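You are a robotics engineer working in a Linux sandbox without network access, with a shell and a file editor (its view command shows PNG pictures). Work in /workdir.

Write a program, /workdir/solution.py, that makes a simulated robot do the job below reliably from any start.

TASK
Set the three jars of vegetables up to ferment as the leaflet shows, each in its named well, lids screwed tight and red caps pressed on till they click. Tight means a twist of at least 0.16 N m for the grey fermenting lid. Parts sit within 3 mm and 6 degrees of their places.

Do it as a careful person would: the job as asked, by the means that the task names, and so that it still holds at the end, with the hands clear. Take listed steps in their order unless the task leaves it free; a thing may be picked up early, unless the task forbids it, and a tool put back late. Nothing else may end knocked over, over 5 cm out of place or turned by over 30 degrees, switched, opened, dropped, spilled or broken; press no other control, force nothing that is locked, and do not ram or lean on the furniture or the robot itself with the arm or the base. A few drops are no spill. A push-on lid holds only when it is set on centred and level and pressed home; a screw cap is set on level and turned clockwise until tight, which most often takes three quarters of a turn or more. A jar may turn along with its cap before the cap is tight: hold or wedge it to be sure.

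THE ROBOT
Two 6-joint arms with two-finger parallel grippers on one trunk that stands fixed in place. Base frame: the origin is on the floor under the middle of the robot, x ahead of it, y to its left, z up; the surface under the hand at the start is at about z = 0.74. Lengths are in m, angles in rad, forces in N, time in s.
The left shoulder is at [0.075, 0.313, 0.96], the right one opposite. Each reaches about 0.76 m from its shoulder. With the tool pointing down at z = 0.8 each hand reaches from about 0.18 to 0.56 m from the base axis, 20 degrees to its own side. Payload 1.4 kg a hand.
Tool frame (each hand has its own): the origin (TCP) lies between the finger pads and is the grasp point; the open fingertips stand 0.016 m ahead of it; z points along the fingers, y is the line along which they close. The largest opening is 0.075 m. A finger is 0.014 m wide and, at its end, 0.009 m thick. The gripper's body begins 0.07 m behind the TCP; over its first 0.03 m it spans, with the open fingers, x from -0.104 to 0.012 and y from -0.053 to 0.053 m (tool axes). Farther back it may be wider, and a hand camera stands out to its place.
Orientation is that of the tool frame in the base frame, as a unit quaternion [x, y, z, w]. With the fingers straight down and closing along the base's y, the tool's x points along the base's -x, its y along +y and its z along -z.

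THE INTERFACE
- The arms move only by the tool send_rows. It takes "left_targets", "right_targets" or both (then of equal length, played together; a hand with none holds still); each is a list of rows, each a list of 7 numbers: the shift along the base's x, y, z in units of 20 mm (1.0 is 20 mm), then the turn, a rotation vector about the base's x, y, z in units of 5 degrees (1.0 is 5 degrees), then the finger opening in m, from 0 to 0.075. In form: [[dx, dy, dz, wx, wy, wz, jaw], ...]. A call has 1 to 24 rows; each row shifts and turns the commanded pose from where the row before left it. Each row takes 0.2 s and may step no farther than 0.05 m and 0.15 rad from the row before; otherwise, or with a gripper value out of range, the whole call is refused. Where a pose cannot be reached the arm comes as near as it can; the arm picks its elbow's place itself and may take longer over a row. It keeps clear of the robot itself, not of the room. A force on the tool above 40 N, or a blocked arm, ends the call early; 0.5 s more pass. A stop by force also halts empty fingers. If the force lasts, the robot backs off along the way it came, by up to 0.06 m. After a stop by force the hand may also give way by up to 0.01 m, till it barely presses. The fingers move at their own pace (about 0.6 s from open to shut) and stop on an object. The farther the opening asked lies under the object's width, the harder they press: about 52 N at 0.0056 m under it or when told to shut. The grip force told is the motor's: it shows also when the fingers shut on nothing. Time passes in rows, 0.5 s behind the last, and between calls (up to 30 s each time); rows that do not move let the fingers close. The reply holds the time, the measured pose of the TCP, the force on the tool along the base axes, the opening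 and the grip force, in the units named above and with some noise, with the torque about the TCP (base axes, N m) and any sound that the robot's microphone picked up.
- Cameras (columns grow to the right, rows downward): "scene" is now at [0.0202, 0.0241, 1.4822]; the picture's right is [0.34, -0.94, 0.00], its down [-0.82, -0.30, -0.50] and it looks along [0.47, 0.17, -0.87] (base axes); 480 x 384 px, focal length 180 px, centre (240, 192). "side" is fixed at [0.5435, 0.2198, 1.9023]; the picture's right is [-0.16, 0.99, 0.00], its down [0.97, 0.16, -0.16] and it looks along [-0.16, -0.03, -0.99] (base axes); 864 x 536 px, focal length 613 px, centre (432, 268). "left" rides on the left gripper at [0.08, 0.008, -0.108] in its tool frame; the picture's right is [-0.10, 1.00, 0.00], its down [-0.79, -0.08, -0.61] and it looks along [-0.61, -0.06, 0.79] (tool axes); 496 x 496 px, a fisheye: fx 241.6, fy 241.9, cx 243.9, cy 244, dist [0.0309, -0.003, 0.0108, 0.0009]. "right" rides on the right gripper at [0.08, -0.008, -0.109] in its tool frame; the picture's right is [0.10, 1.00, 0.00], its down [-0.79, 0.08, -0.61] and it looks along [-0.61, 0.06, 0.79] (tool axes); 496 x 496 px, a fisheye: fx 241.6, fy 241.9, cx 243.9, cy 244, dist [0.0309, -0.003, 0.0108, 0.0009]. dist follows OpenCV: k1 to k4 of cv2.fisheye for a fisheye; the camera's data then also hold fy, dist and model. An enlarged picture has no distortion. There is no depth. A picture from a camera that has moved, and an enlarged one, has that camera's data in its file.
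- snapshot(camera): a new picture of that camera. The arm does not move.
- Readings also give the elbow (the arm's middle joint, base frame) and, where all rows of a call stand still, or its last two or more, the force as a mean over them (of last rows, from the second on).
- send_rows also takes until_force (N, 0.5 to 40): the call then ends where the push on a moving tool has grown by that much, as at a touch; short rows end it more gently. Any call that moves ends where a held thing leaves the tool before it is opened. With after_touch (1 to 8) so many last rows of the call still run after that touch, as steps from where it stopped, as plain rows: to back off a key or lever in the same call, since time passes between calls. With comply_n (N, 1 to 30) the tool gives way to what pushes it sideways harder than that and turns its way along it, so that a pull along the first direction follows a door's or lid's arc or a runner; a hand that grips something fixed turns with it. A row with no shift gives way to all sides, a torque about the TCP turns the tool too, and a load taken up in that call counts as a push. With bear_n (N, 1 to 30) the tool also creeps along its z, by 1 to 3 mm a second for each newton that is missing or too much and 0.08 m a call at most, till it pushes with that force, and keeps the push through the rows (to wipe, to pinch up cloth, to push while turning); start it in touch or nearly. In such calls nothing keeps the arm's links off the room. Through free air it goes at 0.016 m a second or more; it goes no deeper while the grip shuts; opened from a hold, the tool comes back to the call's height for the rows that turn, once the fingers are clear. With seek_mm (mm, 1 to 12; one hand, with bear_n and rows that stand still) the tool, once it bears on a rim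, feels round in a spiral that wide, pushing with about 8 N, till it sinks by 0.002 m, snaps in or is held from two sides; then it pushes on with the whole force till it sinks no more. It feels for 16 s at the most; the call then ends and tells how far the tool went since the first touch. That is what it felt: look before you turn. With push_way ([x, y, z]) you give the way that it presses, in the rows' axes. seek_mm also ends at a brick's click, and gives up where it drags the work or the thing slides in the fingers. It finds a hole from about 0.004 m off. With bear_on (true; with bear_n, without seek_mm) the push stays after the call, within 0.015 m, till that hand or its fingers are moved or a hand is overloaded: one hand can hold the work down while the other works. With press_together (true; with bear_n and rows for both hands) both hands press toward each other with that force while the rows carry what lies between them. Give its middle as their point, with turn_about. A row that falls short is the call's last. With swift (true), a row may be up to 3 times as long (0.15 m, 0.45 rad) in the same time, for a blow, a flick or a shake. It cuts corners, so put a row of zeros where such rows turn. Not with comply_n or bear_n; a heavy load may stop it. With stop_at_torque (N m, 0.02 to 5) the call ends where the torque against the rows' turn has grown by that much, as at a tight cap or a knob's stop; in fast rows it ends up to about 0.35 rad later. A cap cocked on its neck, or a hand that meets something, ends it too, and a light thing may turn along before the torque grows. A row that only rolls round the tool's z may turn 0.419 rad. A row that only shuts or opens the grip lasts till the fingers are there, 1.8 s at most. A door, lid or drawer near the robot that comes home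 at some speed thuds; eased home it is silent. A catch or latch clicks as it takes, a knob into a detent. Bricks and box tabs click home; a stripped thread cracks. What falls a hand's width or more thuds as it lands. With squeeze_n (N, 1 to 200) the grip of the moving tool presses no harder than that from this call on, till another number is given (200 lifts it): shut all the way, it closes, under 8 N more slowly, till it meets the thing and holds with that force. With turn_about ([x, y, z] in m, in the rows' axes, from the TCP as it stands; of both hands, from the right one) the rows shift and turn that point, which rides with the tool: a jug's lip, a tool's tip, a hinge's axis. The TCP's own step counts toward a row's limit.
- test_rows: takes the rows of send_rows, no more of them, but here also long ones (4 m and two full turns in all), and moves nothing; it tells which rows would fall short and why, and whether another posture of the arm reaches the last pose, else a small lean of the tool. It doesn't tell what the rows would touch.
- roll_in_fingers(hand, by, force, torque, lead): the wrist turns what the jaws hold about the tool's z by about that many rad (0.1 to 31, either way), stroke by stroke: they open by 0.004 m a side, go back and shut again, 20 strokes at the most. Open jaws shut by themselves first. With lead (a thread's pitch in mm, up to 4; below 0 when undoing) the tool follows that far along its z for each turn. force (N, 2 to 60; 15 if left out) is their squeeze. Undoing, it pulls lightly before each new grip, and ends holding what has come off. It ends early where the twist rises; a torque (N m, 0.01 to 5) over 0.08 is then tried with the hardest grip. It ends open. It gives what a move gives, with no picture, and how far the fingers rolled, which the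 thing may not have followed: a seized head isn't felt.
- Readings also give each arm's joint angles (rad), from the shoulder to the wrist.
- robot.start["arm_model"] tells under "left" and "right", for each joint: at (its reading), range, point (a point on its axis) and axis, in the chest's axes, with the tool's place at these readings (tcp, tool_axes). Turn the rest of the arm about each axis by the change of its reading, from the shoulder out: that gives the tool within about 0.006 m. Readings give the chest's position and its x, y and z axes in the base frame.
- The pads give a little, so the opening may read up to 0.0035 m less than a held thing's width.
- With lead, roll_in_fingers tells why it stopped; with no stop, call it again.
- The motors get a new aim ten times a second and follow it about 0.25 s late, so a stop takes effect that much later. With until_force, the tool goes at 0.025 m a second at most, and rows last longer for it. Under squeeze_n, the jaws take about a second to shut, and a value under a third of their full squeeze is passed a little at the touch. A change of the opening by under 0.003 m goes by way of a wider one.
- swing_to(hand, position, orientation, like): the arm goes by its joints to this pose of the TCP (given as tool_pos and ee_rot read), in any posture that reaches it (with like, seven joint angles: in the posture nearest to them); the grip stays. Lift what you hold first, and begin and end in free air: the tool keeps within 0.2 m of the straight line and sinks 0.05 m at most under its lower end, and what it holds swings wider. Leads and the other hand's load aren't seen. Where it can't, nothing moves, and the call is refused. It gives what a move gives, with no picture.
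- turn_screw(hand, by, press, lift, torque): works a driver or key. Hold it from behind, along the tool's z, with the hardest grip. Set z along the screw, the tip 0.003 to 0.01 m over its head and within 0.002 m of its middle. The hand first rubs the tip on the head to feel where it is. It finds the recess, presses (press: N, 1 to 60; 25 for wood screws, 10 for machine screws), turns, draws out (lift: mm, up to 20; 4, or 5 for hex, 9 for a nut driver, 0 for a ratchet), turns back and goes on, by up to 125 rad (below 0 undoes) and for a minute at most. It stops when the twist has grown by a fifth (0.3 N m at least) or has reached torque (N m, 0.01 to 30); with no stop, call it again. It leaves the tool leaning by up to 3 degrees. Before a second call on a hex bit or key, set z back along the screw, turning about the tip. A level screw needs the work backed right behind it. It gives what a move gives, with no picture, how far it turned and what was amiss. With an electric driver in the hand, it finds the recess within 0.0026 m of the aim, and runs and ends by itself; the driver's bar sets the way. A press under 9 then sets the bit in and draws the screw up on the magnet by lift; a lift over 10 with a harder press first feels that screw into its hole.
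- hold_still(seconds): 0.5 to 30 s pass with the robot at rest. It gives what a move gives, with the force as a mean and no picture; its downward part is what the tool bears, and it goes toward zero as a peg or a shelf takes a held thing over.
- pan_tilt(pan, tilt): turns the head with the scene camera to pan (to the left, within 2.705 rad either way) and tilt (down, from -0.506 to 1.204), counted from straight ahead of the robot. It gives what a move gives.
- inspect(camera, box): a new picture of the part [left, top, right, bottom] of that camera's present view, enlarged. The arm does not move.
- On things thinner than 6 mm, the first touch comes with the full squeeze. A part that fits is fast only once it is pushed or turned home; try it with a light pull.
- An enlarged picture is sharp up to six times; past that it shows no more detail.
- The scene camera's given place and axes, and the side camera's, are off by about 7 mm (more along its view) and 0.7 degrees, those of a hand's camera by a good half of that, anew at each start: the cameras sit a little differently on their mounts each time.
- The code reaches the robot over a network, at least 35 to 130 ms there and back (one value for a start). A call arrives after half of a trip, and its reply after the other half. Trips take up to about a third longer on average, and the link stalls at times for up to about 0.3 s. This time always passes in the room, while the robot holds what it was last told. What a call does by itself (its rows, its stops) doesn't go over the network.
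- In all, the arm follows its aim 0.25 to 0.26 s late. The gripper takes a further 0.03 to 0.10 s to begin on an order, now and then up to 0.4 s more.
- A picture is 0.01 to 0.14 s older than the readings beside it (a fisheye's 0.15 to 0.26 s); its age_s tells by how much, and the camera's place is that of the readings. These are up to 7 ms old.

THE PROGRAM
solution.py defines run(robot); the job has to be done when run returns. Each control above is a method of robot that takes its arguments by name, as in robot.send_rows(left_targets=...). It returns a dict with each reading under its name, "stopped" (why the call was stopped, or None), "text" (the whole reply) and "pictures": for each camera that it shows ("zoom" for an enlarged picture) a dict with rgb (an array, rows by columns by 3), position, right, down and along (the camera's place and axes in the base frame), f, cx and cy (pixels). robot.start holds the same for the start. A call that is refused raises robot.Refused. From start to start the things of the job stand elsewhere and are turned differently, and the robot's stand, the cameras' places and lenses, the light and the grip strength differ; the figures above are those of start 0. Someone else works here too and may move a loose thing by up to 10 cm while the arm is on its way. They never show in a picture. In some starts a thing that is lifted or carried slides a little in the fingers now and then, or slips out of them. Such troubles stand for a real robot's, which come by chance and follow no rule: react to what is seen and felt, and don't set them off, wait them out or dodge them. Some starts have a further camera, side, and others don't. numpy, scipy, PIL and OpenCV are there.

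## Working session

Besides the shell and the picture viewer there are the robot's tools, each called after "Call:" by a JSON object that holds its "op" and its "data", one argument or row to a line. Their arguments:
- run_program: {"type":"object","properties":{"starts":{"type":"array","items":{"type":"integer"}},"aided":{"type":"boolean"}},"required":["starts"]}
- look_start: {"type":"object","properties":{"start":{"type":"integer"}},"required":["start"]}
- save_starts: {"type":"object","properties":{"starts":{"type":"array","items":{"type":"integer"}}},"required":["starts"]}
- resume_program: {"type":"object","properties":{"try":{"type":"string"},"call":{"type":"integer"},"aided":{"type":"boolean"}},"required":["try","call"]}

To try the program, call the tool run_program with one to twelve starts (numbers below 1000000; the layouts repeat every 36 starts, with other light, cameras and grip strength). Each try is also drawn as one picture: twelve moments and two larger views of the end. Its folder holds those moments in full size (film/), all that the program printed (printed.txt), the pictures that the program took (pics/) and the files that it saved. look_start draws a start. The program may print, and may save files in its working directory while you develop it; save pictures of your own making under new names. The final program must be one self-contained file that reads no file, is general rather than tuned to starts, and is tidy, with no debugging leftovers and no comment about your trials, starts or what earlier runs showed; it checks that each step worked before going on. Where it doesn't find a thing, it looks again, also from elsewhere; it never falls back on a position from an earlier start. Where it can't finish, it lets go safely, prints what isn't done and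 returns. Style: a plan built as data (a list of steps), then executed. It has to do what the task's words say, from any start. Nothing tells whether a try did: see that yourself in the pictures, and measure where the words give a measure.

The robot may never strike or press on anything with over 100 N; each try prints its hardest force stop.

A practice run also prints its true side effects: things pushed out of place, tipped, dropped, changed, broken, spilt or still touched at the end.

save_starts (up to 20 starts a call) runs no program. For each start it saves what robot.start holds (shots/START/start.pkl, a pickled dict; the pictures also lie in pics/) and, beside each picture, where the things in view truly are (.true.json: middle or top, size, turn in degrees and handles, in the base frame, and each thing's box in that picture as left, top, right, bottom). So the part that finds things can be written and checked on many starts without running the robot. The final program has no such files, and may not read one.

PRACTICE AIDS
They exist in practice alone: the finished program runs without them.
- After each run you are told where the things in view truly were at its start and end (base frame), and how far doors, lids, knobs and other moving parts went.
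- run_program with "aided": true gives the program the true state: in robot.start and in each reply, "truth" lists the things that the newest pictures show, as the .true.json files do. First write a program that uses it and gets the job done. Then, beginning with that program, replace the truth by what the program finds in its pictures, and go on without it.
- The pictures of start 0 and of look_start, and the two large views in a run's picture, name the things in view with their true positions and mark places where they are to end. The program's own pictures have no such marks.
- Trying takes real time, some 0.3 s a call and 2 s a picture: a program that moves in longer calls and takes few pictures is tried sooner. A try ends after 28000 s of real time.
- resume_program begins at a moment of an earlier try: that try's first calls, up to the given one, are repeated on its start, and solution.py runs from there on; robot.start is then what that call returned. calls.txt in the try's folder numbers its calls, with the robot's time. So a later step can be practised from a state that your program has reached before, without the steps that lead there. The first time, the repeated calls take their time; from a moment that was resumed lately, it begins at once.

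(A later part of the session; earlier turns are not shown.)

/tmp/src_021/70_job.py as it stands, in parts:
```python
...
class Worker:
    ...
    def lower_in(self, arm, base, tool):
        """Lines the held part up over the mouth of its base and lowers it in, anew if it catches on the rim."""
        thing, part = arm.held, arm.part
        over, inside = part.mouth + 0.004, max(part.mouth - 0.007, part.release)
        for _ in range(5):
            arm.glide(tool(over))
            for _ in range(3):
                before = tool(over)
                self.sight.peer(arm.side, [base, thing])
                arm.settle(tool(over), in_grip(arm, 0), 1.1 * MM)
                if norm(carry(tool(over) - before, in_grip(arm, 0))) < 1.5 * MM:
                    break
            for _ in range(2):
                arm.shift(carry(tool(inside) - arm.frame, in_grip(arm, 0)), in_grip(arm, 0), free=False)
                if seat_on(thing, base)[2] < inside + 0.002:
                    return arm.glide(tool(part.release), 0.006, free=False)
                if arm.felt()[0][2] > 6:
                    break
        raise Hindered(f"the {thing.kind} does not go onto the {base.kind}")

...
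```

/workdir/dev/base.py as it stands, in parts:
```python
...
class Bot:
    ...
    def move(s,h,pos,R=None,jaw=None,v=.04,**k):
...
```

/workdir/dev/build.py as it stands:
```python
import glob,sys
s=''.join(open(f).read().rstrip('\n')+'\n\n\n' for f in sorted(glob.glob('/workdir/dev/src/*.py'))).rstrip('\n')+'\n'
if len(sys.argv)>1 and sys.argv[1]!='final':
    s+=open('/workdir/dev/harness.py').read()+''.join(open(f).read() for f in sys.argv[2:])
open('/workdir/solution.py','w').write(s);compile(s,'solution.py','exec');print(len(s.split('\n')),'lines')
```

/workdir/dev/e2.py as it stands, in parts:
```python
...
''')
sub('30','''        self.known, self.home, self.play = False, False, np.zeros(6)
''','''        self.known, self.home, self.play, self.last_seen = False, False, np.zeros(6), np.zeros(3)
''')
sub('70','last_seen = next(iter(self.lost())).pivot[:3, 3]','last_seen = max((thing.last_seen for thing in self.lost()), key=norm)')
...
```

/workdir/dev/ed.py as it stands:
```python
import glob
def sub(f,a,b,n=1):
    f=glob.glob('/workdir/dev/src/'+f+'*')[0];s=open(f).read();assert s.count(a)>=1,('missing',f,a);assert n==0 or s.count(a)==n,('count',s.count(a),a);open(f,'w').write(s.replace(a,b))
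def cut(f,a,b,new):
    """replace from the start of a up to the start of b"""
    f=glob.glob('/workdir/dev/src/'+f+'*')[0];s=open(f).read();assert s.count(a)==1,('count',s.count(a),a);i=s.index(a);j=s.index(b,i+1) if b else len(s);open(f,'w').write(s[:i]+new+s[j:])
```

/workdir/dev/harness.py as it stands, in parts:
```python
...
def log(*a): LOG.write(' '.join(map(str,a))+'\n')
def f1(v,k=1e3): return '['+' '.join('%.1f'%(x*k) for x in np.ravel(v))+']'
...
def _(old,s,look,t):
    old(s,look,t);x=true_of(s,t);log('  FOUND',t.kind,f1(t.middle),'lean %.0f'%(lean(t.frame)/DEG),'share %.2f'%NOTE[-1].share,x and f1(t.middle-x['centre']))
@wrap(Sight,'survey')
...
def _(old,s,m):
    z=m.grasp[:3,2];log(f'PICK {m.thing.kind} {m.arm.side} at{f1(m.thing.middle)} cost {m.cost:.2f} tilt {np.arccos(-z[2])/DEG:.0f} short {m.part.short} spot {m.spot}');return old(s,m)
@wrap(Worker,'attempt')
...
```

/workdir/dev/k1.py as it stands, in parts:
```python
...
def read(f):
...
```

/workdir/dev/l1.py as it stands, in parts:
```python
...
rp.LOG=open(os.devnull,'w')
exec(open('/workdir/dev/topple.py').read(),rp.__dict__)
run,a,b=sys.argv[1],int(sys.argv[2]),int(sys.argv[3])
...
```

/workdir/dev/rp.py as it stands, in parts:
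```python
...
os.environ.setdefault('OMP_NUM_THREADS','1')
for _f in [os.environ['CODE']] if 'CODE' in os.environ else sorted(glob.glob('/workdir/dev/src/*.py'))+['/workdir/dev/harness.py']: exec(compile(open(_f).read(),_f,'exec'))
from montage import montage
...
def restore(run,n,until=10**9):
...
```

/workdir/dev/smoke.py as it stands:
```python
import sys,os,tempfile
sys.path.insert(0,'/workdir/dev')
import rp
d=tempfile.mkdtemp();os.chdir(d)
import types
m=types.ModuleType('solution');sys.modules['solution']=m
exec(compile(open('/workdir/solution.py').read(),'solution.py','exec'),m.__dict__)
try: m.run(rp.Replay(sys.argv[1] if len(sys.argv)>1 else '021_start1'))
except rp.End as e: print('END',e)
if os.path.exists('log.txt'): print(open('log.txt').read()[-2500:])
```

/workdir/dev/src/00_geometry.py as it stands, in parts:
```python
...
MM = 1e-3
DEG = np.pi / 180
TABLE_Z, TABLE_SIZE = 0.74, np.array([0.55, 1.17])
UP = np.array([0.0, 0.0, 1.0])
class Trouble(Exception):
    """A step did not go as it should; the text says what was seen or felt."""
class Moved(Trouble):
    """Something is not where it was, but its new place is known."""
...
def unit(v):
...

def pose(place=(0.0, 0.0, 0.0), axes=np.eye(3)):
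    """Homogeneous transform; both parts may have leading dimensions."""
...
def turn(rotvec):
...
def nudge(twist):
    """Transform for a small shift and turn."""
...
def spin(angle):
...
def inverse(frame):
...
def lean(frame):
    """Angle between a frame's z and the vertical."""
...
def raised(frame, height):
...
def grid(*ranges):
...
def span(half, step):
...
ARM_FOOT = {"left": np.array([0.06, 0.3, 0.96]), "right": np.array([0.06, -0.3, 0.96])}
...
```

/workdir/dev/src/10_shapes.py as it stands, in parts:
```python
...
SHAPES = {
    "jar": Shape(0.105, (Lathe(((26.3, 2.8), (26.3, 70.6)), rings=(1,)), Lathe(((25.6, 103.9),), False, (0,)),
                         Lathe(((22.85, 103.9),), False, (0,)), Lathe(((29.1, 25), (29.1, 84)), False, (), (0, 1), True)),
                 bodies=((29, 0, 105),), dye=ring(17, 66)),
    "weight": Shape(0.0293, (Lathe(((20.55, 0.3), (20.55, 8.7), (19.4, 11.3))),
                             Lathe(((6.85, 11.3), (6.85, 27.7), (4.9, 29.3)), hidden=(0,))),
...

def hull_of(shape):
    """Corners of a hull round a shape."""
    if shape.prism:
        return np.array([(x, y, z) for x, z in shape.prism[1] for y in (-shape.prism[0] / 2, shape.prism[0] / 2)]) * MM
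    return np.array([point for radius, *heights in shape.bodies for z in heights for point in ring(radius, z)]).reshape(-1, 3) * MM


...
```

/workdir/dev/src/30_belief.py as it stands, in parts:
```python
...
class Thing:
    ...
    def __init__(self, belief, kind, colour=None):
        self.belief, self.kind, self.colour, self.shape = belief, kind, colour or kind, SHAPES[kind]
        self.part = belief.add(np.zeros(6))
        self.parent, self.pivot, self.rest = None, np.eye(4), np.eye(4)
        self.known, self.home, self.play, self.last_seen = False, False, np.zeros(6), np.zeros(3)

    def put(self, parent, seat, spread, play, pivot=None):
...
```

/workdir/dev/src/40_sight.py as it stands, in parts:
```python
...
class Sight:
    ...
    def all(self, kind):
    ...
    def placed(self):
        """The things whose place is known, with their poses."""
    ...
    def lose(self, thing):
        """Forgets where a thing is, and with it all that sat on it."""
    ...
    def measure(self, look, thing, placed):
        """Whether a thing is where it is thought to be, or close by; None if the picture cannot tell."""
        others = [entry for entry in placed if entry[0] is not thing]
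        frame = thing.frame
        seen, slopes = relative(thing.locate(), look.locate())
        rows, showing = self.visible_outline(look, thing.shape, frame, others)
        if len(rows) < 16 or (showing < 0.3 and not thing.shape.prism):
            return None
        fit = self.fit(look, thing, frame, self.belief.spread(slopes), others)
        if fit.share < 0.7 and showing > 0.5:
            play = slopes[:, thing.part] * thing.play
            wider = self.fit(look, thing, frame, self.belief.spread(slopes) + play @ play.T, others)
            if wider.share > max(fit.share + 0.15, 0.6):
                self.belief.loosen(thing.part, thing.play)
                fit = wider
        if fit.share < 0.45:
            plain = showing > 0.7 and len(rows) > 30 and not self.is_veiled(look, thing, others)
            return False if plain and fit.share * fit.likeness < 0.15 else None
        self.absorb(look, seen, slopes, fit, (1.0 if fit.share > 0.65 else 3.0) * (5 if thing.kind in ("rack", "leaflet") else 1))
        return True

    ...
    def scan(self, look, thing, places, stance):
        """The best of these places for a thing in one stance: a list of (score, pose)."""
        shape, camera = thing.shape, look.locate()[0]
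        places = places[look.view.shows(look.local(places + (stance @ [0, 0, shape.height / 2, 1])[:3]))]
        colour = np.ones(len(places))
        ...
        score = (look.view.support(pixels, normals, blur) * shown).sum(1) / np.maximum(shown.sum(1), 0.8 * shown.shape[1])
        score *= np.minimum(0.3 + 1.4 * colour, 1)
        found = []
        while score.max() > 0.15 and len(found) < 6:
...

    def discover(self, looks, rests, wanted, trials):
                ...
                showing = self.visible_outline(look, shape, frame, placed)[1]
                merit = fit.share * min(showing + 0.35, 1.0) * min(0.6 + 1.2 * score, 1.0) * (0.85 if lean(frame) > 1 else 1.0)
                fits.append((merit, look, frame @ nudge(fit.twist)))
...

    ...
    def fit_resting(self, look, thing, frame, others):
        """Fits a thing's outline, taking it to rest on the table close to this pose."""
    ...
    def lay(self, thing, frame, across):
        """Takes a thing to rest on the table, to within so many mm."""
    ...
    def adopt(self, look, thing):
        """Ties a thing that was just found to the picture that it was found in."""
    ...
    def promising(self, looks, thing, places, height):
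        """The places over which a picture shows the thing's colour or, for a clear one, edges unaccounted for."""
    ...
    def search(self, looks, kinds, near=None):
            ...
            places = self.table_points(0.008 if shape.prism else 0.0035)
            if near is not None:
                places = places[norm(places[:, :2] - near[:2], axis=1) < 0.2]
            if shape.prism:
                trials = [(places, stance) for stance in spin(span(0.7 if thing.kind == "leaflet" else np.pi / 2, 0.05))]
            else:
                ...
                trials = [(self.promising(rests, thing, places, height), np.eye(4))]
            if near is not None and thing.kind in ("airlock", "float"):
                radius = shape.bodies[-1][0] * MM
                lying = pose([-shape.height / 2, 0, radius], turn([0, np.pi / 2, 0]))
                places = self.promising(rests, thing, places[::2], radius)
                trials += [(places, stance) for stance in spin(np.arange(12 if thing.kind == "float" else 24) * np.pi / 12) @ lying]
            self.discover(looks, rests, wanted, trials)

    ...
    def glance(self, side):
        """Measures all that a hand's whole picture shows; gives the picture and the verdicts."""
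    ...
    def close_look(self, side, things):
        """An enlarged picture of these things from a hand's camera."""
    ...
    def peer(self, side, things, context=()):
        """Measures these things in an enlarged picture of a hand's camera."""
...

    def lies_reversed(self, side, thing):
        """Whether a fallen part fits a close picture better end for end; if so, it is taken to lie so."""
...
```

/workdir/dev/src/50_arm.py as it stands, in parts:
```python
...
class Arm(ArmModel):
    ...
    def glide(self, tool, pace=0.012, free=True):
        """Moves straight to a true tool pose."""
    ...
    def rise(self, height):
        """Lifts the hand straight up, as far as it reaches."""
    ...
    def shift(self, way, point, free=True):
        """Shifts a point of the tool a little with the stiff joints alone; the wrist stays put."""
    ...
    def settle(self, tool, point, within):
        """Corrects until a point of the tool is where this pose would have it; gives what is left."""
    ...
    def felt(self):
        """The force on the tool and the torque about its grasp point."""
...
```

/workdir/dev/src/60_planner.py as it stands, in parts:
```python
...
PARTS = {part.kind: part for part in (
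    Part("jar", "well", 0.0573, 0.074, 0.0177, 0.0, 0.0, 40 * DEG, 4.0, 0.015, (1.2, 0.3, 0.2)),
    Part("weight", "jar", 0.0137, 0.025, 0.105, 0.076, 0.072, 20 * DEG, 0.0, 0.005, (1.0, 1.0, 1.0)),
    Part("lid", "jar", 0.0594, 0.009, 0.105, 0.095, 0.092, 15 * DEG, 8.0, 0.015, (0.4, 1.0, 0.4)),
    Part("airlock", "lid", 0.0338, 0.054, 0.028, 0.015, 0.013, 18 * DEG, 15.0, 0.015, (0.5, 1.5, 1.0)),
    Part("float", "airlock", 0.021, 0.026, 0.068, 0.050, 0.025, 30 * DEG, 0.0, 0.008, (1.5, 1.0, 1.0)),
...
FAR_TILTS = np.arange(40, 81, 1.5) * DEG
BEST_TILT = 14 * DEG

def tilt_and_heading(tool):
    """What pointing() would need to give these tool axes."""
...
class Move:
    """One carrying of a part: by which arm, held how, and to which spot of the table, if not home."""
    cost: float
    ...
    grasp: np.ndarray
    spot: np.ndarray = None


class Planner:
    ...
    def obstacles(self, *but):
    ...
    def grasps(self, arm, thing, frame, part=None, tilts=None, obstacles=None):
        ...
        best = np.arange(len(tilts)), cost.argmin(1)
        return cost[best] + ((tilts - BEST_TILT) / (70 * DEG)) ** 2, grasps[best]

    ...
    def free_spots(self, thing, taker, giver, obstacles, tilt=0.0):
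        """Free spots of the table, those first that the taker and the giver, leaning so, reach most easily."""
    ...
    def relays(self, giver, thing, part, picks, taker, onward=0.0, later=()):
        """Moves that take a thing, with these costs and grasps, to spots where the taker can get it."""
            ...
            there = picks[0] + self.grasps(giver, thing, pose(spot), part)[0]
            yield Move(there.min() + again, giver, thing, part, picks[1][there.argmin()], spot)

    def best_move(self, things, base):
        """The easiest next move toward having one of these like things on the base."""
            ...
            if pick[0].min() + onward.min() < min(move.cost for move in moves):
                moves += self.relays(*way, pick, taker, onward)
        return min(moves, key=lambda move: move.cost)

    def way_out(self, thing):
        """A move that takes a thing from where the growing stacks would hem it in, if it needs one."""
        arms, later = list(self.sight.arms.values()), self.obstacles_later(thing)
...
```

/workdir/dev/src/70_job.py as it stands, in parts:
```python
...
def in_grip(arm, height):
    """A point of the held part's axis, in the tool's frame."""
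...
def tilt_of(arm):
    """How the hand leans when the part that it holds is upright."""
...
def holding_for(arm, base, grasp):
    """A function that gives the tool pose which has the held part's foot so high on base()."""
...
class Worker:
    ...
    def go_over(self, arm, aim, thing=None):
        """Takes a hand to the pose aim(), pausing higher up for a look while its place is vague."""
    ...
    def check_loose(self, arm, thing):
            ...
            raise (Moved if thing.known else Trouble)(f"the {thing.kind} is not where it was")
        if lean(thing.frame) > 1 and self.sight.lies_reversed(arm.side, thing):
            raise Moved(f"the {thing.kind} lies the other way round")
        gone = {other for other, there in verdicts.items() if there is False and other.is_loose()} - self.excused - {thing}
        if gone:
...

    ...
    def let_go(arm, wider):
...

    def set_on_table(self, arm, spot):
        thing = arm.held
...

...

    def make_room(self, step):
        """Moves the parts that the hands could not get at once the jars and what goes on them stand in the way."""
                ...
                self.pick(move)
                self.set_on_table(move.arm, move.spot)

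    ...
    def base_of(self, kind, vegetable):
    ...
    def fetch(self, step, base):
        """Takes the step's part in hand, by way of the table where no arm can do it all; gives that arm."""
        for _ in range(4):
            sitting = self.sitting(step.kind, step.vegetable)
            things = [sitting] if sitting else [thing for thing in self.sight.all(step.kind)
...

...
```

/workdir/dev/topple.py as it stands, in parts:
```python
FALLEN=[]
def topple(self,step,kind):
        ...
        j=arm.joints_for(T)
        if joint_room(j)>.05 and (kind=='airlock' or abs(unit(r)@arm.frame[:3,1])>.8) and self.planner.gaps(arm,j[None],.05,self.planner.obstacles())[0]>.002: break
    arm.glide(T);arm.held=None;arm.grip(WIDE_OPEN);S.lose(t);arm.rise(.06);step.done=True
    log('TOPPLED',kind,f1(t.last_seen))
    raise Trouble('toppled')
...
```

View /tmp/m.png

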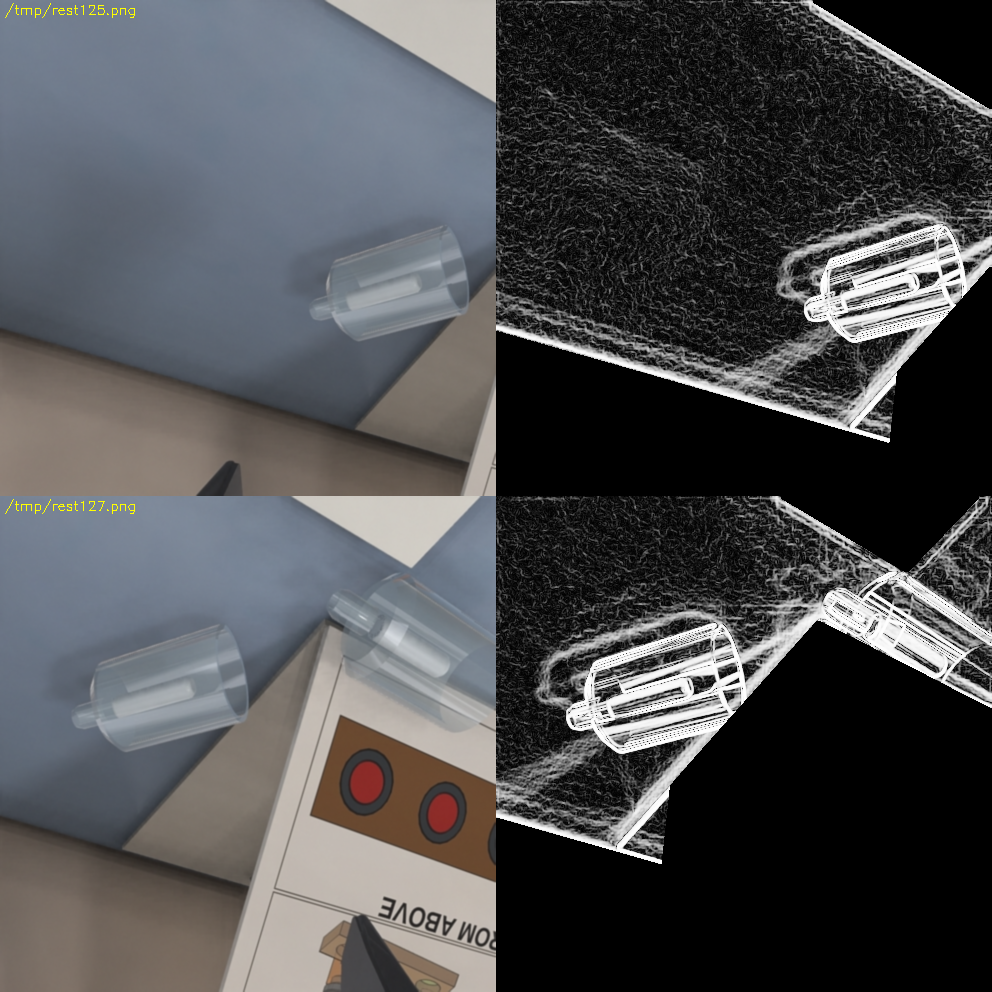

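```bash
cd /workdir/dev; python - <<'E'
from ed import *
sub('10','''def hull_of(shape):''','''def fallen_stances(kind, count=24):
    """Poses of a part that lies on its side over the origin, turned all round; none if it is too squat to fall."""
    shape = SHAPES[kind]
    lying = pose([-shape.height / 2, 0, shape.bodies[-1][0] * MM], turn([0, np.pi / 2, 0]))
    return list(spin(np.arange(count) * 2 * np.pi / count) @ lying) if kind in ("airlock", "float") else []


def hull_of(shape):''')
sub('40','''        score *= np.minimum(0.3 + 1.4 * colour, 1)
''','''        score *= np.minimum(0.3 + 1.4 * colour, 1) * max(blur / 1.6, 1.0)
''')
sub('40','''(0.85 if lean(frame) > 1 else 1.0)''','''(0.92 if lean(frame) > 1 else 1.0)''')
sub('40','''            if near is not None and thing.kind in ("airlock", "float"):
                radius = shape.bodies[-1][0] * MM
                lying = pose([-shape.height / 2, 0, radius], turn([0, np.pi / 2, 0]))
                places = self.promising(rests, thing, places[::2], radius)
                trials += [(places, stance) for stance in spin(np.arange(12 if thing.kind == "float" else 24) * np.pi / 12) @ lying]
''','''                if near is not None:
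                    places = self.promising(rests, thing, places[::2], shape.bodies[-1][0] * MM)
                    trials += [(places, stance) for stance in fallen_stances(thing.kind)]
''')
cut('40','    def lies_reversed(',None,'''    def rests_otherwise(self, side, thing):
        """Whether a close picture shows that a slender part stands or lies in another way; if so, that is taken in."""
        look, others = self.close_look(side, [thing]), [entry for entry in self.placed() if entry[0] is not thing]
        places = thing.middle * [1, 1, 0] + grid(span(0.03, 0.003), span(0.03, 0.003), [TABLE_Z])
        finds = [find for stance in [np.eye(4), *fallen_stances(thing.kind)] for find in self.scan(look, thing, places, stance)[:1]]
        frames = [thing.frame] + [frame for _, frame in sorted(finds, key=lambda find: -find[0])[:6]]
        middle = pose(np.mean(thing.shape.bodies[-1][1:]) * MM * UP)
        frames += [frame @ middle @ pose(axes=turn(np.pi * frame[2, :3])) @ inverse(middle) for frame in frames if lean(frame) > 1]
        fits = [self.fit_resting(look, thing, frame, others) for frame in frames]
        fit, frame = max(zip(fits, frames), key=lambda entry: entry[0].share)
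        if fit.share < fits[0].share + 0.01 or frame[:3, 2] @ frames[0][:3, 2] > 0.9:
            return False
        self.lay(thing, frame @ nudge(fit.twist), 5)
        self.adopt(look, thing)
        return True
''')
sub('40','''        if fit.share < 0.45:
            plain =''','''        thing.match = fit.share
        if fit.share < 0.45:
            plain =''')
sub('30','''        self.known, self.home, self.play, self.last_seen = False, False, np.zeros(6), np.zeros(3)
''','''        self.known, self.home, self.play = False, False, np.zeros(6)
        self.last_seen, self.match = np.zeros(3), 1.0
''')
sub('70','''        if lean(thing.frame) > 1 and self.sight.lies_reversed(arm.side, thing):
            raise Moved(f"the {thing.kind} lies the other way round")
''','''        doubtful = lean(thing.frame) > 1 or thing.match < 0.7
        if doubtful and fallen_stances(thing.kind) and self.sight.rests_otherwise(arm.side, thing):
            raise Moved(f"the {thing.kind} does not rest as it seemed to")
''')
cut('70','    def set_on_table(','    def make_room(','''    def set_on_table(self, arm, place):
        thing = arm.held
        seated = holding_for(arm, lambda: place, self.planner.grasps(arm, thing, place, arm.part, tilt_of(arm))[1][0])
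        arm.rise(0.025)
        self.go_over(arm, lambda: raised(seated(0.0), 0.02))
        self.sight.glance(arm.side)
        self.sight.peer(arm.side, [thing])
        arm.glide(raised(seated(0.0), 0.004))
        arm.settle(raised(seated(0.0), 0.004), in_grip(arm, 0), 3 * MM)
        for _ in range(3):
            over = (thing.frame - place)[2, 3]
            if over > 0.0005 and arm.felt()[0][2] < 6:
                arm.shift(-(over + 0.001) * UP, in_grip(arm, 0), free=False)
        self.sight.lay(thing, pose((thing.frame - place)[:3, 3] * [1, 1, 0]) @ place, 2)
        self.let_go(arm, 0.02)
        arm.rise(arm.part.hover)
        if self.sight.peer(arm.side, [thing])[thing] is False:
            self.sight.lose(thing)
            raise Trouble(f"the {thing.kind} does not stay where it was set")

    def put_down(self, arm):
        """Sets what a hand holds on the handiest free spot, upright if that can be done."""
        thing, tilt = arm.held, tilt_of(arm)
        spots = self.planner.free_spots(thing, arm, arm, self.planner.obstacles(), tilt[0])
        places = [pose(spot) @ stance for spot in spots for stance in [np.eye(4), *fallen_stances(thing.kind, 8)]]
        self.set_on_table(arm, min(places, key=lambda place: 5 * lean(place)
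                                   + self.planner.grasps(arm, thing, place, arm.part, tilt)[0][0]))

''')
sub('70','move.spot','move.place',0)
sub('70','''        for _ in range(4):
            sitting =''','''        for _ in range(5):
            sitting =''')
sub('60','''    """One carrying of a part: by which arm, held how, and to which spot of the table, if not home."""''','''    """One carrying of a part: by which arm, held how, and to which pose on the table, if not home."""''')
sub('60','    spot: np.ndarray = None','    place: np.ndarray = None')
sub('60','picks[1][there.argmin()], spot)\n','''picks[1][there.argmin()], pose(spot))

    def turnings(self, arm, thing):
        """Moves that lay a fallen part down anew with its foot away from the arm, as is best to stand it up."""
        costs, grasps = self.grasps(arm, thing, thing.frame, tilts=FALLEN_TILTS)
        spots = self.free_spots(thing, arm, arm, self.obstacles(thing))[:3] if np.isfinite(costs.min()) else []
        for spot, stance in itertools.product(spots, fallen_stances(thing.kind, 12)):
            there = costs + self.grasps(arm, thing, pose(spot) @ stance, tilts=FALLEN_TILTS)[0]
            askew = np.arccos(np.clip(stance[:3, 2] @ unit((ARM_FOOT[arm.side] - spot) * [1, 1, 0]), -1, 1))
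            yield Move(6 + there.min() + 3 * askew, arm, thing, PARTS[thing.kind], grasps[there.argmin()], pose(spot) @ stance)
''')
sub('60','''                moves += self.relays(*way, pick, taker, onward)
''','''                moves += self.relays(*way, pick, taker, onward)
        for thing, arm in itertools.product(things, arms):
            if lean(thing.frame) > 1 and min(move.cost for move in moves) > 6:
                moves += self.turnings(arm, thing)
''')
sub('60','''BEST_TILT = 14 * DEG''','''FALLEN_TILTS = np.r_[-150:-29:6, 30:151:6] * DEG
BEST_TILT = 14 * DEG''')
sub('60','''        return cost[best] + ((tilts - BEST_TILT) / (70 * DEG)) ** 2, grasps[best]''','''        leans = np.arcsin(np.clip(-(frame @ grasps[best])[:, 2, 0], -1, 1))
        return cost[best] + ((leans - BEST_TILT) / (70 * DEG)) ** 2, grasps[best]''')
s=open('harness.py').read()
s=s.replace("spot {m.spot}'","place {m.place is not None and (f1(m.place[:3,3]),f1(m.place[:3,2],1))}'").replace("'lean %.0f'%(lean(t.frame)/DEG),","'lean %.0f'%(lean(t.frame)/DEG),f1(t.frame[:3,2],1),")
open('harness.py','w').write(s)
s=open('topple.py').read()
s=s.replace("log('TOPPLED',kind,f1(t.last_seen))","log('TOPPLED',kind,f1(t.last_seen),'top toward',f1(np.cross(unit(r),UP),1))").replace("[0]>.002","[0]>.004")
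open('topple.py','w').write(s)
E
grep -n "spot" src/70_job.py; cat > l4.py <<'E'
import sys;sys.path.insert(0,'/workdir/dev')
from rp import *
import rp
rp.LOG=open(os.devnull,'w')
exec(open('/workdir/dev/topple.py').read(),rp.__dict__)
W,plan=restore('024_start10',158);S=W.sight;P=W.planner
t=[t for t in S.all('airlock') if lean(t.frame)>1][0];rp.FALLEN.append(t);base=W.base_of('airlock','beet')
for pos in([.289,-.365],[.5,-.02],[.62,-.12]):
  for st in fallen_stances('airlock',8):
    S.lay(t,pose([*pos,TABLE_Z])@st,2);o=f'{pos} {f1(st[:3,2],1)}';t0=time.time()
    for i in range(4):
        m=P.best_move([t],base);o+=f' | {m.arm.side[0]} {m.cost:.1f} t{np.degrees(tilt_and_heading(m.grasp)[0]):.0f}'
        if m.place is None or not np.isfinite(m.cost): break
        o+=f' ->{f1(m.place[:2,3],100)}{f1(m.place[:3,2],1)}';S.lay(t,m.place,2)
    print(o,'%.0fs'%(time.time()-t0))
E
python l4.py
```

```text
268:        """Sets what a hand holds on the handiest free spot, upright if that can be done."""
270:        spots = self.planner.free_spots(thing, arm, arm, self.planner.obstacles(), tilt[0])
271:        places = [pose(spot) @ stance for spot in spots for stance in [np.eye(4), *fallen_stances(thing.kind, 8)]]
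[0.289, -0.365] [1.0 0.0 0.0] | r 2.5 t60 ->[50.0 8.5][0.0 0.0 1.0] | l 0.0 t15 1s
[0.289, -0.365] [0.7 0.7 0.0] | r 6.7 t-102 ->[36.4 -47.2][-0.9 0.5 0.0] | r 3.8 t-55 ->[27.5 -15.5][0.0 0.0 1.0] | l 0.0 t15 2s
[0.289, -0.365] [0.0 1.0 0.0] | r 6.2 t-78 ->[36.4 -47.2][-0.9 0.5 0.0] | r 3.8 t-55 ->[27.5 -15.5][0.0 0.0 1.0] | l 0.0 t15 2s
[0.289, -0.365] [-0.7 0.7 0.0] | r 6.4 t-102 ->[36.4 -47.2][-0.9 0.5 0.0] | r 3.8 t-55 ->[27.5 -15.5][0.0 0.0 1.0] | l 0.0 t15 2s
[0.289, -0.365] [-1.0 0.0 0.0] | r 7.0 t-90 ->[36.4 -47.2][-0.9 0.5 0.0] | r 3.8 t-55 ->[27.5 -15.5][0.0 0.0 1.0] | l 0.0 t15 2s
[0.289, -0.365] [-0.7 -0.7 0.0] | r 2.9 t-40 ->[27.5 -15.5][0.0 0.0 1.0] | l 0.0 t15 1s
[0.289, -0.365] [-0.0 -1.0 0.0] | r 2.6 t60 ->[50.0 2.5][0.0 0.0 1.0] | l 0.0 t15 1s
[0.289, -0.365] [0.7 -0.7 0.0] | r 2.5 t60 ->[50.0 2.5][0.0 0.0 1.0] | l 0.0 t15 1s
[0.5, -0.02] [1.0 0.0 0.0] | r 10.1 t108 ->[38.0 -45.9][0.0 1.0 0.0] | r 2.9 t-40 ->[27.5 -15.5][0.0 0.0 1.0] | l 0.0 t15 2s
[0.5, -0.02] [0.7 0.7 0.0] | r 10.0 t108 ->[38.0 -45.9][0.0 1.0 0.0] | r 2.9 t-40 ->[27.5 -15.5][0.0 0.0 1.0] | l 0.0 t15 2s
[0.5, -0.02] [0.0 1.0 0.0] | l 2.8 t-40 ->[32.0 37.0][0.0 0.0 1.0] | l 0.0 t15 1s
[0.5, -0.02] [-0.7 0.7 0.0] | l 2.7 t-45 ->[32.0 37.0][0.0 0.0 1.0] | l 0.0 t15 2s
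[0.5, -0.02] [-1.0 0.0 0.0] | l 2.9 t-50 ->[32.0 37.0][0.0 0.0 1.0] | l 0.0 t15 2s
[0.5, -0.02] [-0.7 -0.7 0.0] | r 3.0 t-45 ->[27.5 -15.5][0.0 0.0 1.0] | l 0.0 t15 1s
[0.5, -0.02] [-0.0 -1.0 0.0] | r 3.2 t-45 ->[27.5 -15.5][0.0 0.0 1.0] | l 0.0 t15 1s
[0.5, -0.02] [0.7 -0.7 0.0] | r 6.9 t-96 ->[40.9 -44.2][-0.9 0.5 0.0] | r 2.8 t-45 ->[27.5 -15.5][0.0 0.0 1.0] | l 0.0 t15 2s
[0.62, -0.12] [1.0 0.0 0.0] | r 11.4 t120 ->[39.7 -39.6][-0.5 -0.9 0.0] | r 2.7 t60 ->[41.0 -2.0][0.0 0.0 1.0] | l 0.0 t15 2s
[0.62, -0.12] [0.7 0.7 0.0] | r 11.5 t126 ->[39.7 -39.6][-0.5 -0.9 0.0] | r 2.7 t60 ->[41.0 -2.0][0.0 0.0 1.0] | l 0.0 t15 2s
[0.62, -0.12] [0.0 1.0 0.0] | l inf t-60 0s
[0.62, -0.12] [-0.7 0.7 0.0] | l 2.8 t-35 ->[35.0 37.0][0.0 0.0 1.0] | l 0.0 t15 2s
[0.62, -0.12] [-1.0 0.0 0.0] | r 2.7 t-40 ->[27.5 -15.5][0.0 0.0 1.0] | l 0.0 t15 1s
[0.62, -0.12] [-0.7 -0.7 0.0] | r 2.8 t-45 ->[27.5 -15.5][0.0 0.0 1.0] | l 0.0 t15 1s
[0.62, -0.12] [-0.0 -1.0 0.0] | l inf t-60 0s
[0.62, -0.12] [0.7 -0.7 0.0] | r 12.1 t-126 ->[39.7 -45.4][-0.5 0.9 0.0] | r 6.2 t-78 ->[36.4 -47.2][-0.9 0.5 0.0] | r 3.8 t-55 ->[27.5 -15.5][0.0 0.0 1.0] | l 0.0 t15 5s
```

```bash
cd /workdir/dev; python build.py dev topple.py; timeout 300 python smoke.py 024_start10 | tail -3 | cut -c1-200
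```

```text
2377 lines
END carrot 
UNDONE ['airlock for the beet', 'float for the beet'] calls 119 cpu 45 wall 45
```

Call:
{"op": "run_program", "data": {
  "starts": [10,13,11,14,17,5],
  "aided": true
}}

```text
start 10: the program ran to its end; ended at 617 s after 348 calls; force stops 0; side effects: ferment bell1 on the floor; picture: runs/025_start10/film.png
truly, at the start (base frame, m): fermenting jar stand middle [0.315, 0.06, 0.754], turned -93.0 degrees; kraut jar middle [0.479, 0.512, 0.792], turned -91.0 degrees; stoneware weight middle [0.428, 0.154, 0.755], turned -101.0 degrees; clear airlock middle [0.687, -0.229, 0.774], turned 174.0 degrees; yellow airlock float middle [0.272, -0.236, 0.755], turned 50.0 degrees; beet jar middle [0.352, 0.339, 0.792], turned -38.0 degrees; stoneware weight middle [0.308, 0.258, 0.755], turned 7.0 degrees; clear airlock middle [0.321, -0.297, 0.774], turned 79.0 degrees; yellow airlock float middle [0.463, -0.084, 0.755], turned -90.0 degrees; carrot jar middle [0.516, 0.354, 0.792], turned -90.0 degrees; stoneware weight middle [0.369, 0.466, 0.755], turned -56.0 degrees; clear airlock middle [0.317, -0.415, 0.774], turned -125.0 degrees; yellow airlock float middle [0.474, -0.377, 0.755], turned 82.0 degrees; grey fermenting lid middle [0.484, 0.253, 0.754], turned 165.0 degrees; red airlock cap middle [0.387, -0.301, 0.746], turned 32.0 degrees; grey fermenting lid middle [0.434, -0.002, 0.754], turned -6.0 degrees
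truly, at the end (base frame, m): fermenting jar stand middle [0.315, 0.06, 0.754], turned -93.0 degrees; kraut jar middle [0.479, 0.512, 0.792], turned -91.0 degrees; stoneware weight middle [0.428, 0.154, 0.755], turned -101.0 degrees; clear airlock middle [0.687, -0.229, 0.774], turned 174.0 degrees; yellow airlock float middle [0.272, -0.236, 0.755], turned 50.0 degrees; beet jar middle [0.316, 0.062, 0.802], turned -148.0 degrees; stoneware weight middle [0.308, 0.258, 0.755], turned 7.0 degrees; clear airlock middle [0.321, -0.297, 0.774], turned 79.0 degrees; yellow airlock float middle [0.058, -0.463, 0.011], turned 156.0 degrees; carrot jar middle [0.516, 0.354, 0.792], turned -90.0 degrees; stoneware weight middle [0.369, 0.466, 0.755], turned -56.0 degrees; clear airlock middle [0.316, 0.062, 0.889], turned 149.0 degrees; yellow airlock float middle [0.474, -0.377, 0.755], turned 82.0 degrees; grey fermenting lid middle [0.484, 0.253, 0.754], turned 165.0 degrees; red airlock cap middle [0.387, -0.301, 0.746], turned 32.0 degrees; grey fermenting lid middle [0.316, 0.062, 0.856], turned -40.0 degrees
undone 1

start 13: the program ran to its end; ended at 543 s after 278 calls; force stops 0; side effects: none; picture: runs/025_start13/film.png
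truly, at the start (base frame, m): fermenting jar stand middle [0.416, 0.222, 0.754], turned -90.0 degrees; kraut jar middle [0.509, 0.611, 0.792], turned -106.0 degrees; stoneware weight middle [0.432, 0.528, 0.755], turned -162.0 degrees; clear airlock middle [0.559, 0.079, 0.774], turned 102.0 degrees; yellow airlock float middle [0.493, -0.016, 0.755], turned -70.0 degrees; beet jar middle [0.548, 0.278, 0.792], turned 99.0 degrees; stoneware weight middle [0.325, 0.171, 0.755], turned -169.0 degrees; clear airlock middle [0.52, -0.142, 0.774], turned 53.0 degrees; yellow airlock float middle [0.337, -0.233, 0.755], turned -144.0 degrees; carrot jar middle [0.591, 0.37, 0.792], turned 94.0 degrees; stoneware weight middle [0.421, 0.687, 0.755], turned 41.0 degrees; clear airlock middle [0.513, -0.26, 0.774], turned 66.0 degrees; yellow airlock float middle [0.581, 0.032, 0.755], turned -93.0 degrees; grey fermenting lid middle [0.723, 0.507, 0.754], turned 178.0 degrees; red airlock cap middle [0.418, -0.015, 0.746], turned 176.0 degrees; grey fermenting lid middle [0.536, 0.477, 0.754], turned 29.0 degrees
truly, at the end (base frame, m): fermenting jar stand middle [0.415, 0.223, 0.754], turned -90.0 degrees; kraut jar middle [0.509, 0.611, 0.792], turned -106.0 degrees; stoneware weight middle [0.432, 0.528, 0.755], turned -162.0 degrees; clear airlock middle [0.559, 0.079, 0.774], turned 102.0 degrees; yellow airlock float middle [0.493, -0.016, 0.755], turned -70.0 degrees; beet jar middle [0.417, 0.224, 0.802], turned 63.0 degrees; stoneware weight middle [0.325, 0.171, 0.755], turned -169.0 degrees; clear airlock middle [0.52, -0.142, 0.774], turned 53.0 degrees; yellow airlock float middle [0.416, 0.225, 0.922], turned 150.0 degrees; carrot jar middle [0.591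, 0.37, 0.792], turned 94.0 degrees; stoneware weight middle [0.421, 0.687, 0.755], turned 41.0 degrees; clear airlock middle [0.417, 0.224, 0.889], turned 54.0 degrees; yellow airlock float middle [0.581, 0.032, 0.755], turned -93.0 degrees; grey fermenting lid middle [0.723, 0.507, 0.754], turned 178.0 degrees; red airlock cap middle [0.418, -0.015, 0.746], turned 176.0 degrees; grey fermenting lid middle [0.417, 0.224, 0.856], turned -30.0 degrees
undone 0

start 11: the program ran to its end; ended at 448 s after 253 calls; force stops 0; side effects: none; picture: runs/025_start11/film.png
truly, at the start (base frame, m): fermenting jar stand middle [0.389, 0.22, 0.754], turned -95.0 degrees; kraut jar middle [0.502, 0.629, 0.792], turned 100.0 degrees; stoneware weight middle [0.411, 0.437, 0.755], turned 7.0 degrees; clear airlock middle [0.618, -0.135, 0.774], turned -177.0 degrees; yellow airlock float middle [0.42, 0.027, 0.755], turned -150.0 degrees; beet jar middle [0.497, 0.162, 0.792], turned 177.0 degrees; stoneware weight middle [0.33, 0.432, 0.755], turned -167.0 degrees; clear airlock middle [0.326, 0.013, 0.774], turned -8.0 degrees; yellow airlock float middle [0.278, 0.011, 0.755], turned -98.0 degrees; carrot jar middle [0.654, 0.504, 0.792], turned 178.0 degrees; stoneware weight middle [0.383, 0.72, 0.755], turned -136.0 degrees; clear airlock middle [0.289, 0.079, 0.774], turned 98.0 degrees; yellow airlock float middle [0.591, -0.064, 0.755], turned 103.0 degrees; grey fermenting lid middle [0.53, 0.303, 0.754], turned 165.0 degrees; red airlock cap middle [0.407, -0.096, 0.746], turned 56.0 degrees; grey fermenting lid middle [0.526, 0.398, 0.754], turned -57.0 degrees
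truly, at the end (base frame, m): fermenting jar stand middle [0.389, 0.22, 0.754], turned -95.0 degrees; kraut jar middle [0.502, 0.629, 0.792], turned 100.0 degrees; stoneware weight middle [0.411, 0.437, 0.755], turned 7.0 degrees; clear airlock middle [0.388, 0.221, 0.889], turned -138.0 degrees; yellow airlock float middle [0.384, 0.054, 0.75], turned -13.0 degrees; beet jar middle [0.388, 0.221, 0.802], turned 159.0 degrees; stoneware weight middle [0.33, 0.432, 0.755], turned -167.0 degrees; clear airlock middle [0.326, 0.013, 0.774], turned -8.0 degrees; yellow airlock float middle [0.278, 0.011, 0.755], turned -98.0 degrees; carrot jar middle [0.654, 0.504, 0.792], turned 178.0 degrees; stoneware weight middle [0.383, 0.72, 0.755], turned -136.0 degrees; clear airlock middle [0.289, 0.079, 0.774], turned 98.0 degrees; yellow airlock float middle [0.591, -0.064, 0.755], turned 103.0 degrees; grey fermenting lid middle [0.53, 0.303, 0.754], turned 165.0 degrees; red airlock cap middle [0.407, -0.096, 0.746], turned 56.0 degrees; grey fermenting lid middle [0.388, 0.221, 0.856], turned -107.0 degrees
undone 1

start 14: the program ran to its end; ended at 484 s after 255 calls; force stops 0; side effects: none; picture: runs/025_start14/film.png
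truly, at the start (base frame, m): fermenting jar stand middle [0.377, 0.15, 0.754], turned -92.0 degrees; kraut jar middle [0.371, 0.48, 0.792], turned 46.0 degrees; stoneware weight middle [0.379, 0.367, 0.755], turned -134.0 degrees; clear airlock middle [0.689, -0.208, 0.774], turned -112.0 degrees; yellow airlock float middle [0.361, -0.05, 0.755], turned -74.0 degrees; beet jar middle [0.469, 0.418, 0.792], turned 39.0 degrees; stoneware weight middle [0.378, 0.62, 0.755], turned -151.0 degrees; clear airlock middle [0.468, -0.197, 0.774], turned 11.0 degrees; yellow airlock float middle [0.406, -0.068, 0.755], turned 130.0 degrees; carrot jar middle [0.571, 0.462, 0.792], turned -86.0 degrees; stoneware weight middle [0.496, 0.513, 0.755], turned 20.0 degrees; clear airlock middle [0.499, -0.303, 0.774], turned -49.0 degrees; yellow airlock float middle [0.326, -0.262, 0.755], turned 150.0 degrees; grey fermenting lid middle [0.682, 0.471, 0.754], turned 14.0 degrees; red airlock cap middle [0.303, -0.055, 0.746], turned 40.0 degrees; grey fermenting lid middle [0.517, 0.235, 0.754], turned 172.0 degrees
truly, at the end (base frame, m): fermenting jar stand middle [0.377, 0.15, 0.754], turned -92.0 degrees; kraut jar middle [0.371, 0.48, 0.792], turned 46.0 degrees; stoneware weight middle [0.379, 0.367, 0.755], turned -134.0 degrees; clear airlock middle [0.376, 0.152, 0.889], turned -11.0 degrees; yellow airlock float middle [0.361, -0.05, 0.755], turned -74.0 degrees; beet jar middle [0.376, 0.152, 0.802], turned -27.0 degrees; stoneware weight middle [0.378, 0.62, 0.755], turned -151.0 degrees; clear airlock middle [0.468, -0.197, 0.774], turned 11.0 degrees; yellow airlock float middle [0.406, -0.068, 0.755], turned 130.0 degrees; carrot jar middle [0.571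, 0.462, 0.792], turned -86.0 degrees; stoneware weight middle [0.496, 0.513, 0.755], turned 20.0 degrees; clear airlock middle [0.499, -0.303, 0.774], turned -49.0 degrees; yellow airlock float middle [0.377, 0.15, 0.922], turned -9.0 degrees; grey fermenting lid middle [0.682, 0.471, 0.754], turned 14.0 degrees; red airlock cap middle [0.303, -0.055, 0.746], turned 40.0 degrees; grey fermenting lid middle [0.376, 0.152, 0.856], turned 130.0 degrees
undone 0

start 17: the program ran to its end; ended at 400 s after 169 calls; force stops 0; side effects: none; picture: runs/025_start17/film.png
truly, at the start (base frame, m): fermenting jar stand middle [0.396, 0.301, 0.754], turned -83.0 degrees; kraut jar middle [0.421, 0.7, 0.792], turned -35.0 degrees; stoneware weight middle [0.527, 0.694, 0.755], turned 163.0 degrees; clear airlock middle [0.331, 0.024, 0.774], turned -143.0 degrees; yellow airlock float middle [0.56, -0.247, 0.755], turned -117.0 degrees; beet jar middle [0.536, 0.474, 0.792], turned 143.0 degrees; stoneware weight middle [0.579, 0.58, 0.755], turned -169.0 degrees; clear airlock middle [0.483, -0.238, 0.774], turned 77.0 degrees; yellow airlock float middle [0.342, 0.116, 0.755], turned 79.0 degrees; carrot jar middle [0.697, 0.555, 0.792], turned -23.0 degrees; stoneware weight middle [0.383, 0.582, 0.755], turned -55.0 degrees; clear airlock middle [0.511, -0.125, 0.774], turned 22.0 degrees; yellow airlock float middle [0.42, -0.238, 0.755], turned -20.0 degrees; grey fermenting lid middle [0.532, 0.371, 0.754], turned 34.0 degrees; red airlock cap middle [0.489, 0.079, 0.746], turned -144.0 degrees; grey fermenting lid middle [0.532, 0.258, 0.754], turned 9.0 degrees
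truly, at the end (base frame, m): fermenting jar stand middle [0.396, 0.301, 0.754], turned -83.0 degrees; kraut jar middle [0.421, 0.7, 0.792], turned -35.0 degrees; stoneware weight middle [0.527, 0.694, 0.755], turned 163.0 degrees; clear airlock middle [0.393, 0.031, 0.757], turned -85.0 degrees; yellow airlock float middle [0.57, -0.24, 0.755], turned -110.0 degrees; beet jar middle [0.394, 0.301, 0.802], turned 98.0 degrees; stoneware weight middle [0.579, 0.58, 0.755], turned -169.0 degrees; clear airlock middle [0.483, -0.238, 0.774], turned 77.0 degrees; yellow airlock float middle [0.342, 0.116, 0.755], turned 79.0 degrees; carrot jar middle [0.697, 0.555, 0.792], turned -23.0 degrees; stoneware weight middle [0.383, 0.582, 0.755], turned -55.0 degrees; clear airlock middle [0.401, -0.026, 0.757], turned -23.0 degrees; yellow airlock float middle [0.42, -0.238, 0.755], turned -20.0 degrees; grey fermenting lid middle [0.532, 0.371, 0.754], turned 34.0 degrees; red airlock cap middle [0.489, 0.079, 0.746], turned -144.0 degrees; grey fermenting lid middle [0.532, 0.258, 0.754], turned 9.0 degrees
undone 2

start 5: the program ran to its end; ended at 388 s after 212 calls; force stops 0; side effects: none; picture: runs/025_start5/film.png
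truly, at the start (base frame, m): fermenting jar stand middle [0.359, 0.192, 0.754], turned -89.0 degrees; kraut jar middle [0.3, 0.587, 0.792], turned 154.0 degrees; stoneware weight middle [0.293, 0.463, 0.755], turned 65.0 degrees; clear airlock middle [0.395, -0.081, 0.757], turned -98.0 degrees; yellow airlock float middle [0.388, -0.121, 0.755], turned 95.0 degrees; beet jar middle [0.53, 0.641, 0.792], turned 72.0 degrees; stoneware weight middle [0.371, 0.685, 0.755], turned -158.0 degrees; clear airlock middle [0.407, -0.272, 0.774], turned 39.0 degrees; yellow airlock float middle [0.248, -0.121, 0.755], turned 175.0 degrees; carrot jar middle [0.412, 0.533, 0.792], turned 104.0 degrees; stoneware weight middle [0.292, 0.388, 0.755], turned -153.0 degrees; clear airlock middle [0.311, -0.171, 0.774], turned -158.0 degrees; yellow airlock float middle [0.517, -0.267, 0.755], turned 55.0 degrees; grey fermenting lid middle [0.413, 0.41, 0.754], turned -54.0 degrees; red airlock cap middle [0.262, 0.056, 0.746], turned -11.0 degrees; grey fermenting lid middle [0.479, 0.192, 0.754], turned 34.0 degrees
truly, at the end (base frame, m): fermenting jar stand middle [0.359, 0.192, 0.754], turned -89.0 degrees; kraut jar middle [0.3, 0.587, 0.792], turned 154.0 degrees; stoneware weight middle [0.293, 0.463, 0.755], turned 65.0 degrees; clear airlock middle [0.358, 0.193, 0.889], turned -101.0 degrees; yellow airlock float middle [0.333, -0.159, 0.75], turned 51.0 degrees; beet jar middle [0.358, 0.193, 0.802], turned -39.0 degrees; stoneware weight middle [0.371, 0.685, 0.755], turned -158.0 degrees; clear airlock middle [0.407, -0.272, 0.774], turned 39.0 degrees; yellow airlock float middle [0.248, -0.121, 0.755], turned 175.0 degrees; carrot jar middle [0.412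, 0.533, 0.792], turned 104.0 degrees; stoneware weight middle [0.292, 0.388, 0.755], turned -153.0 degrees; clear airlock middle [0.311, -0.171, 0.774], turned -158.0 degrees; yellow airlock float middle [0.517, -0.267, 0.755], turned 55.0 degrees; grey fermenting lid middle [0.358, 0.193, 0.856], turned -138.0 degrees; red airlock cap middle [0.262, 0.056, 0.746], turned -11.0 degrees; grey fermenting lid middle [0.479, 0.192, 0.754], turned 34.0 degrees
undone 1
```

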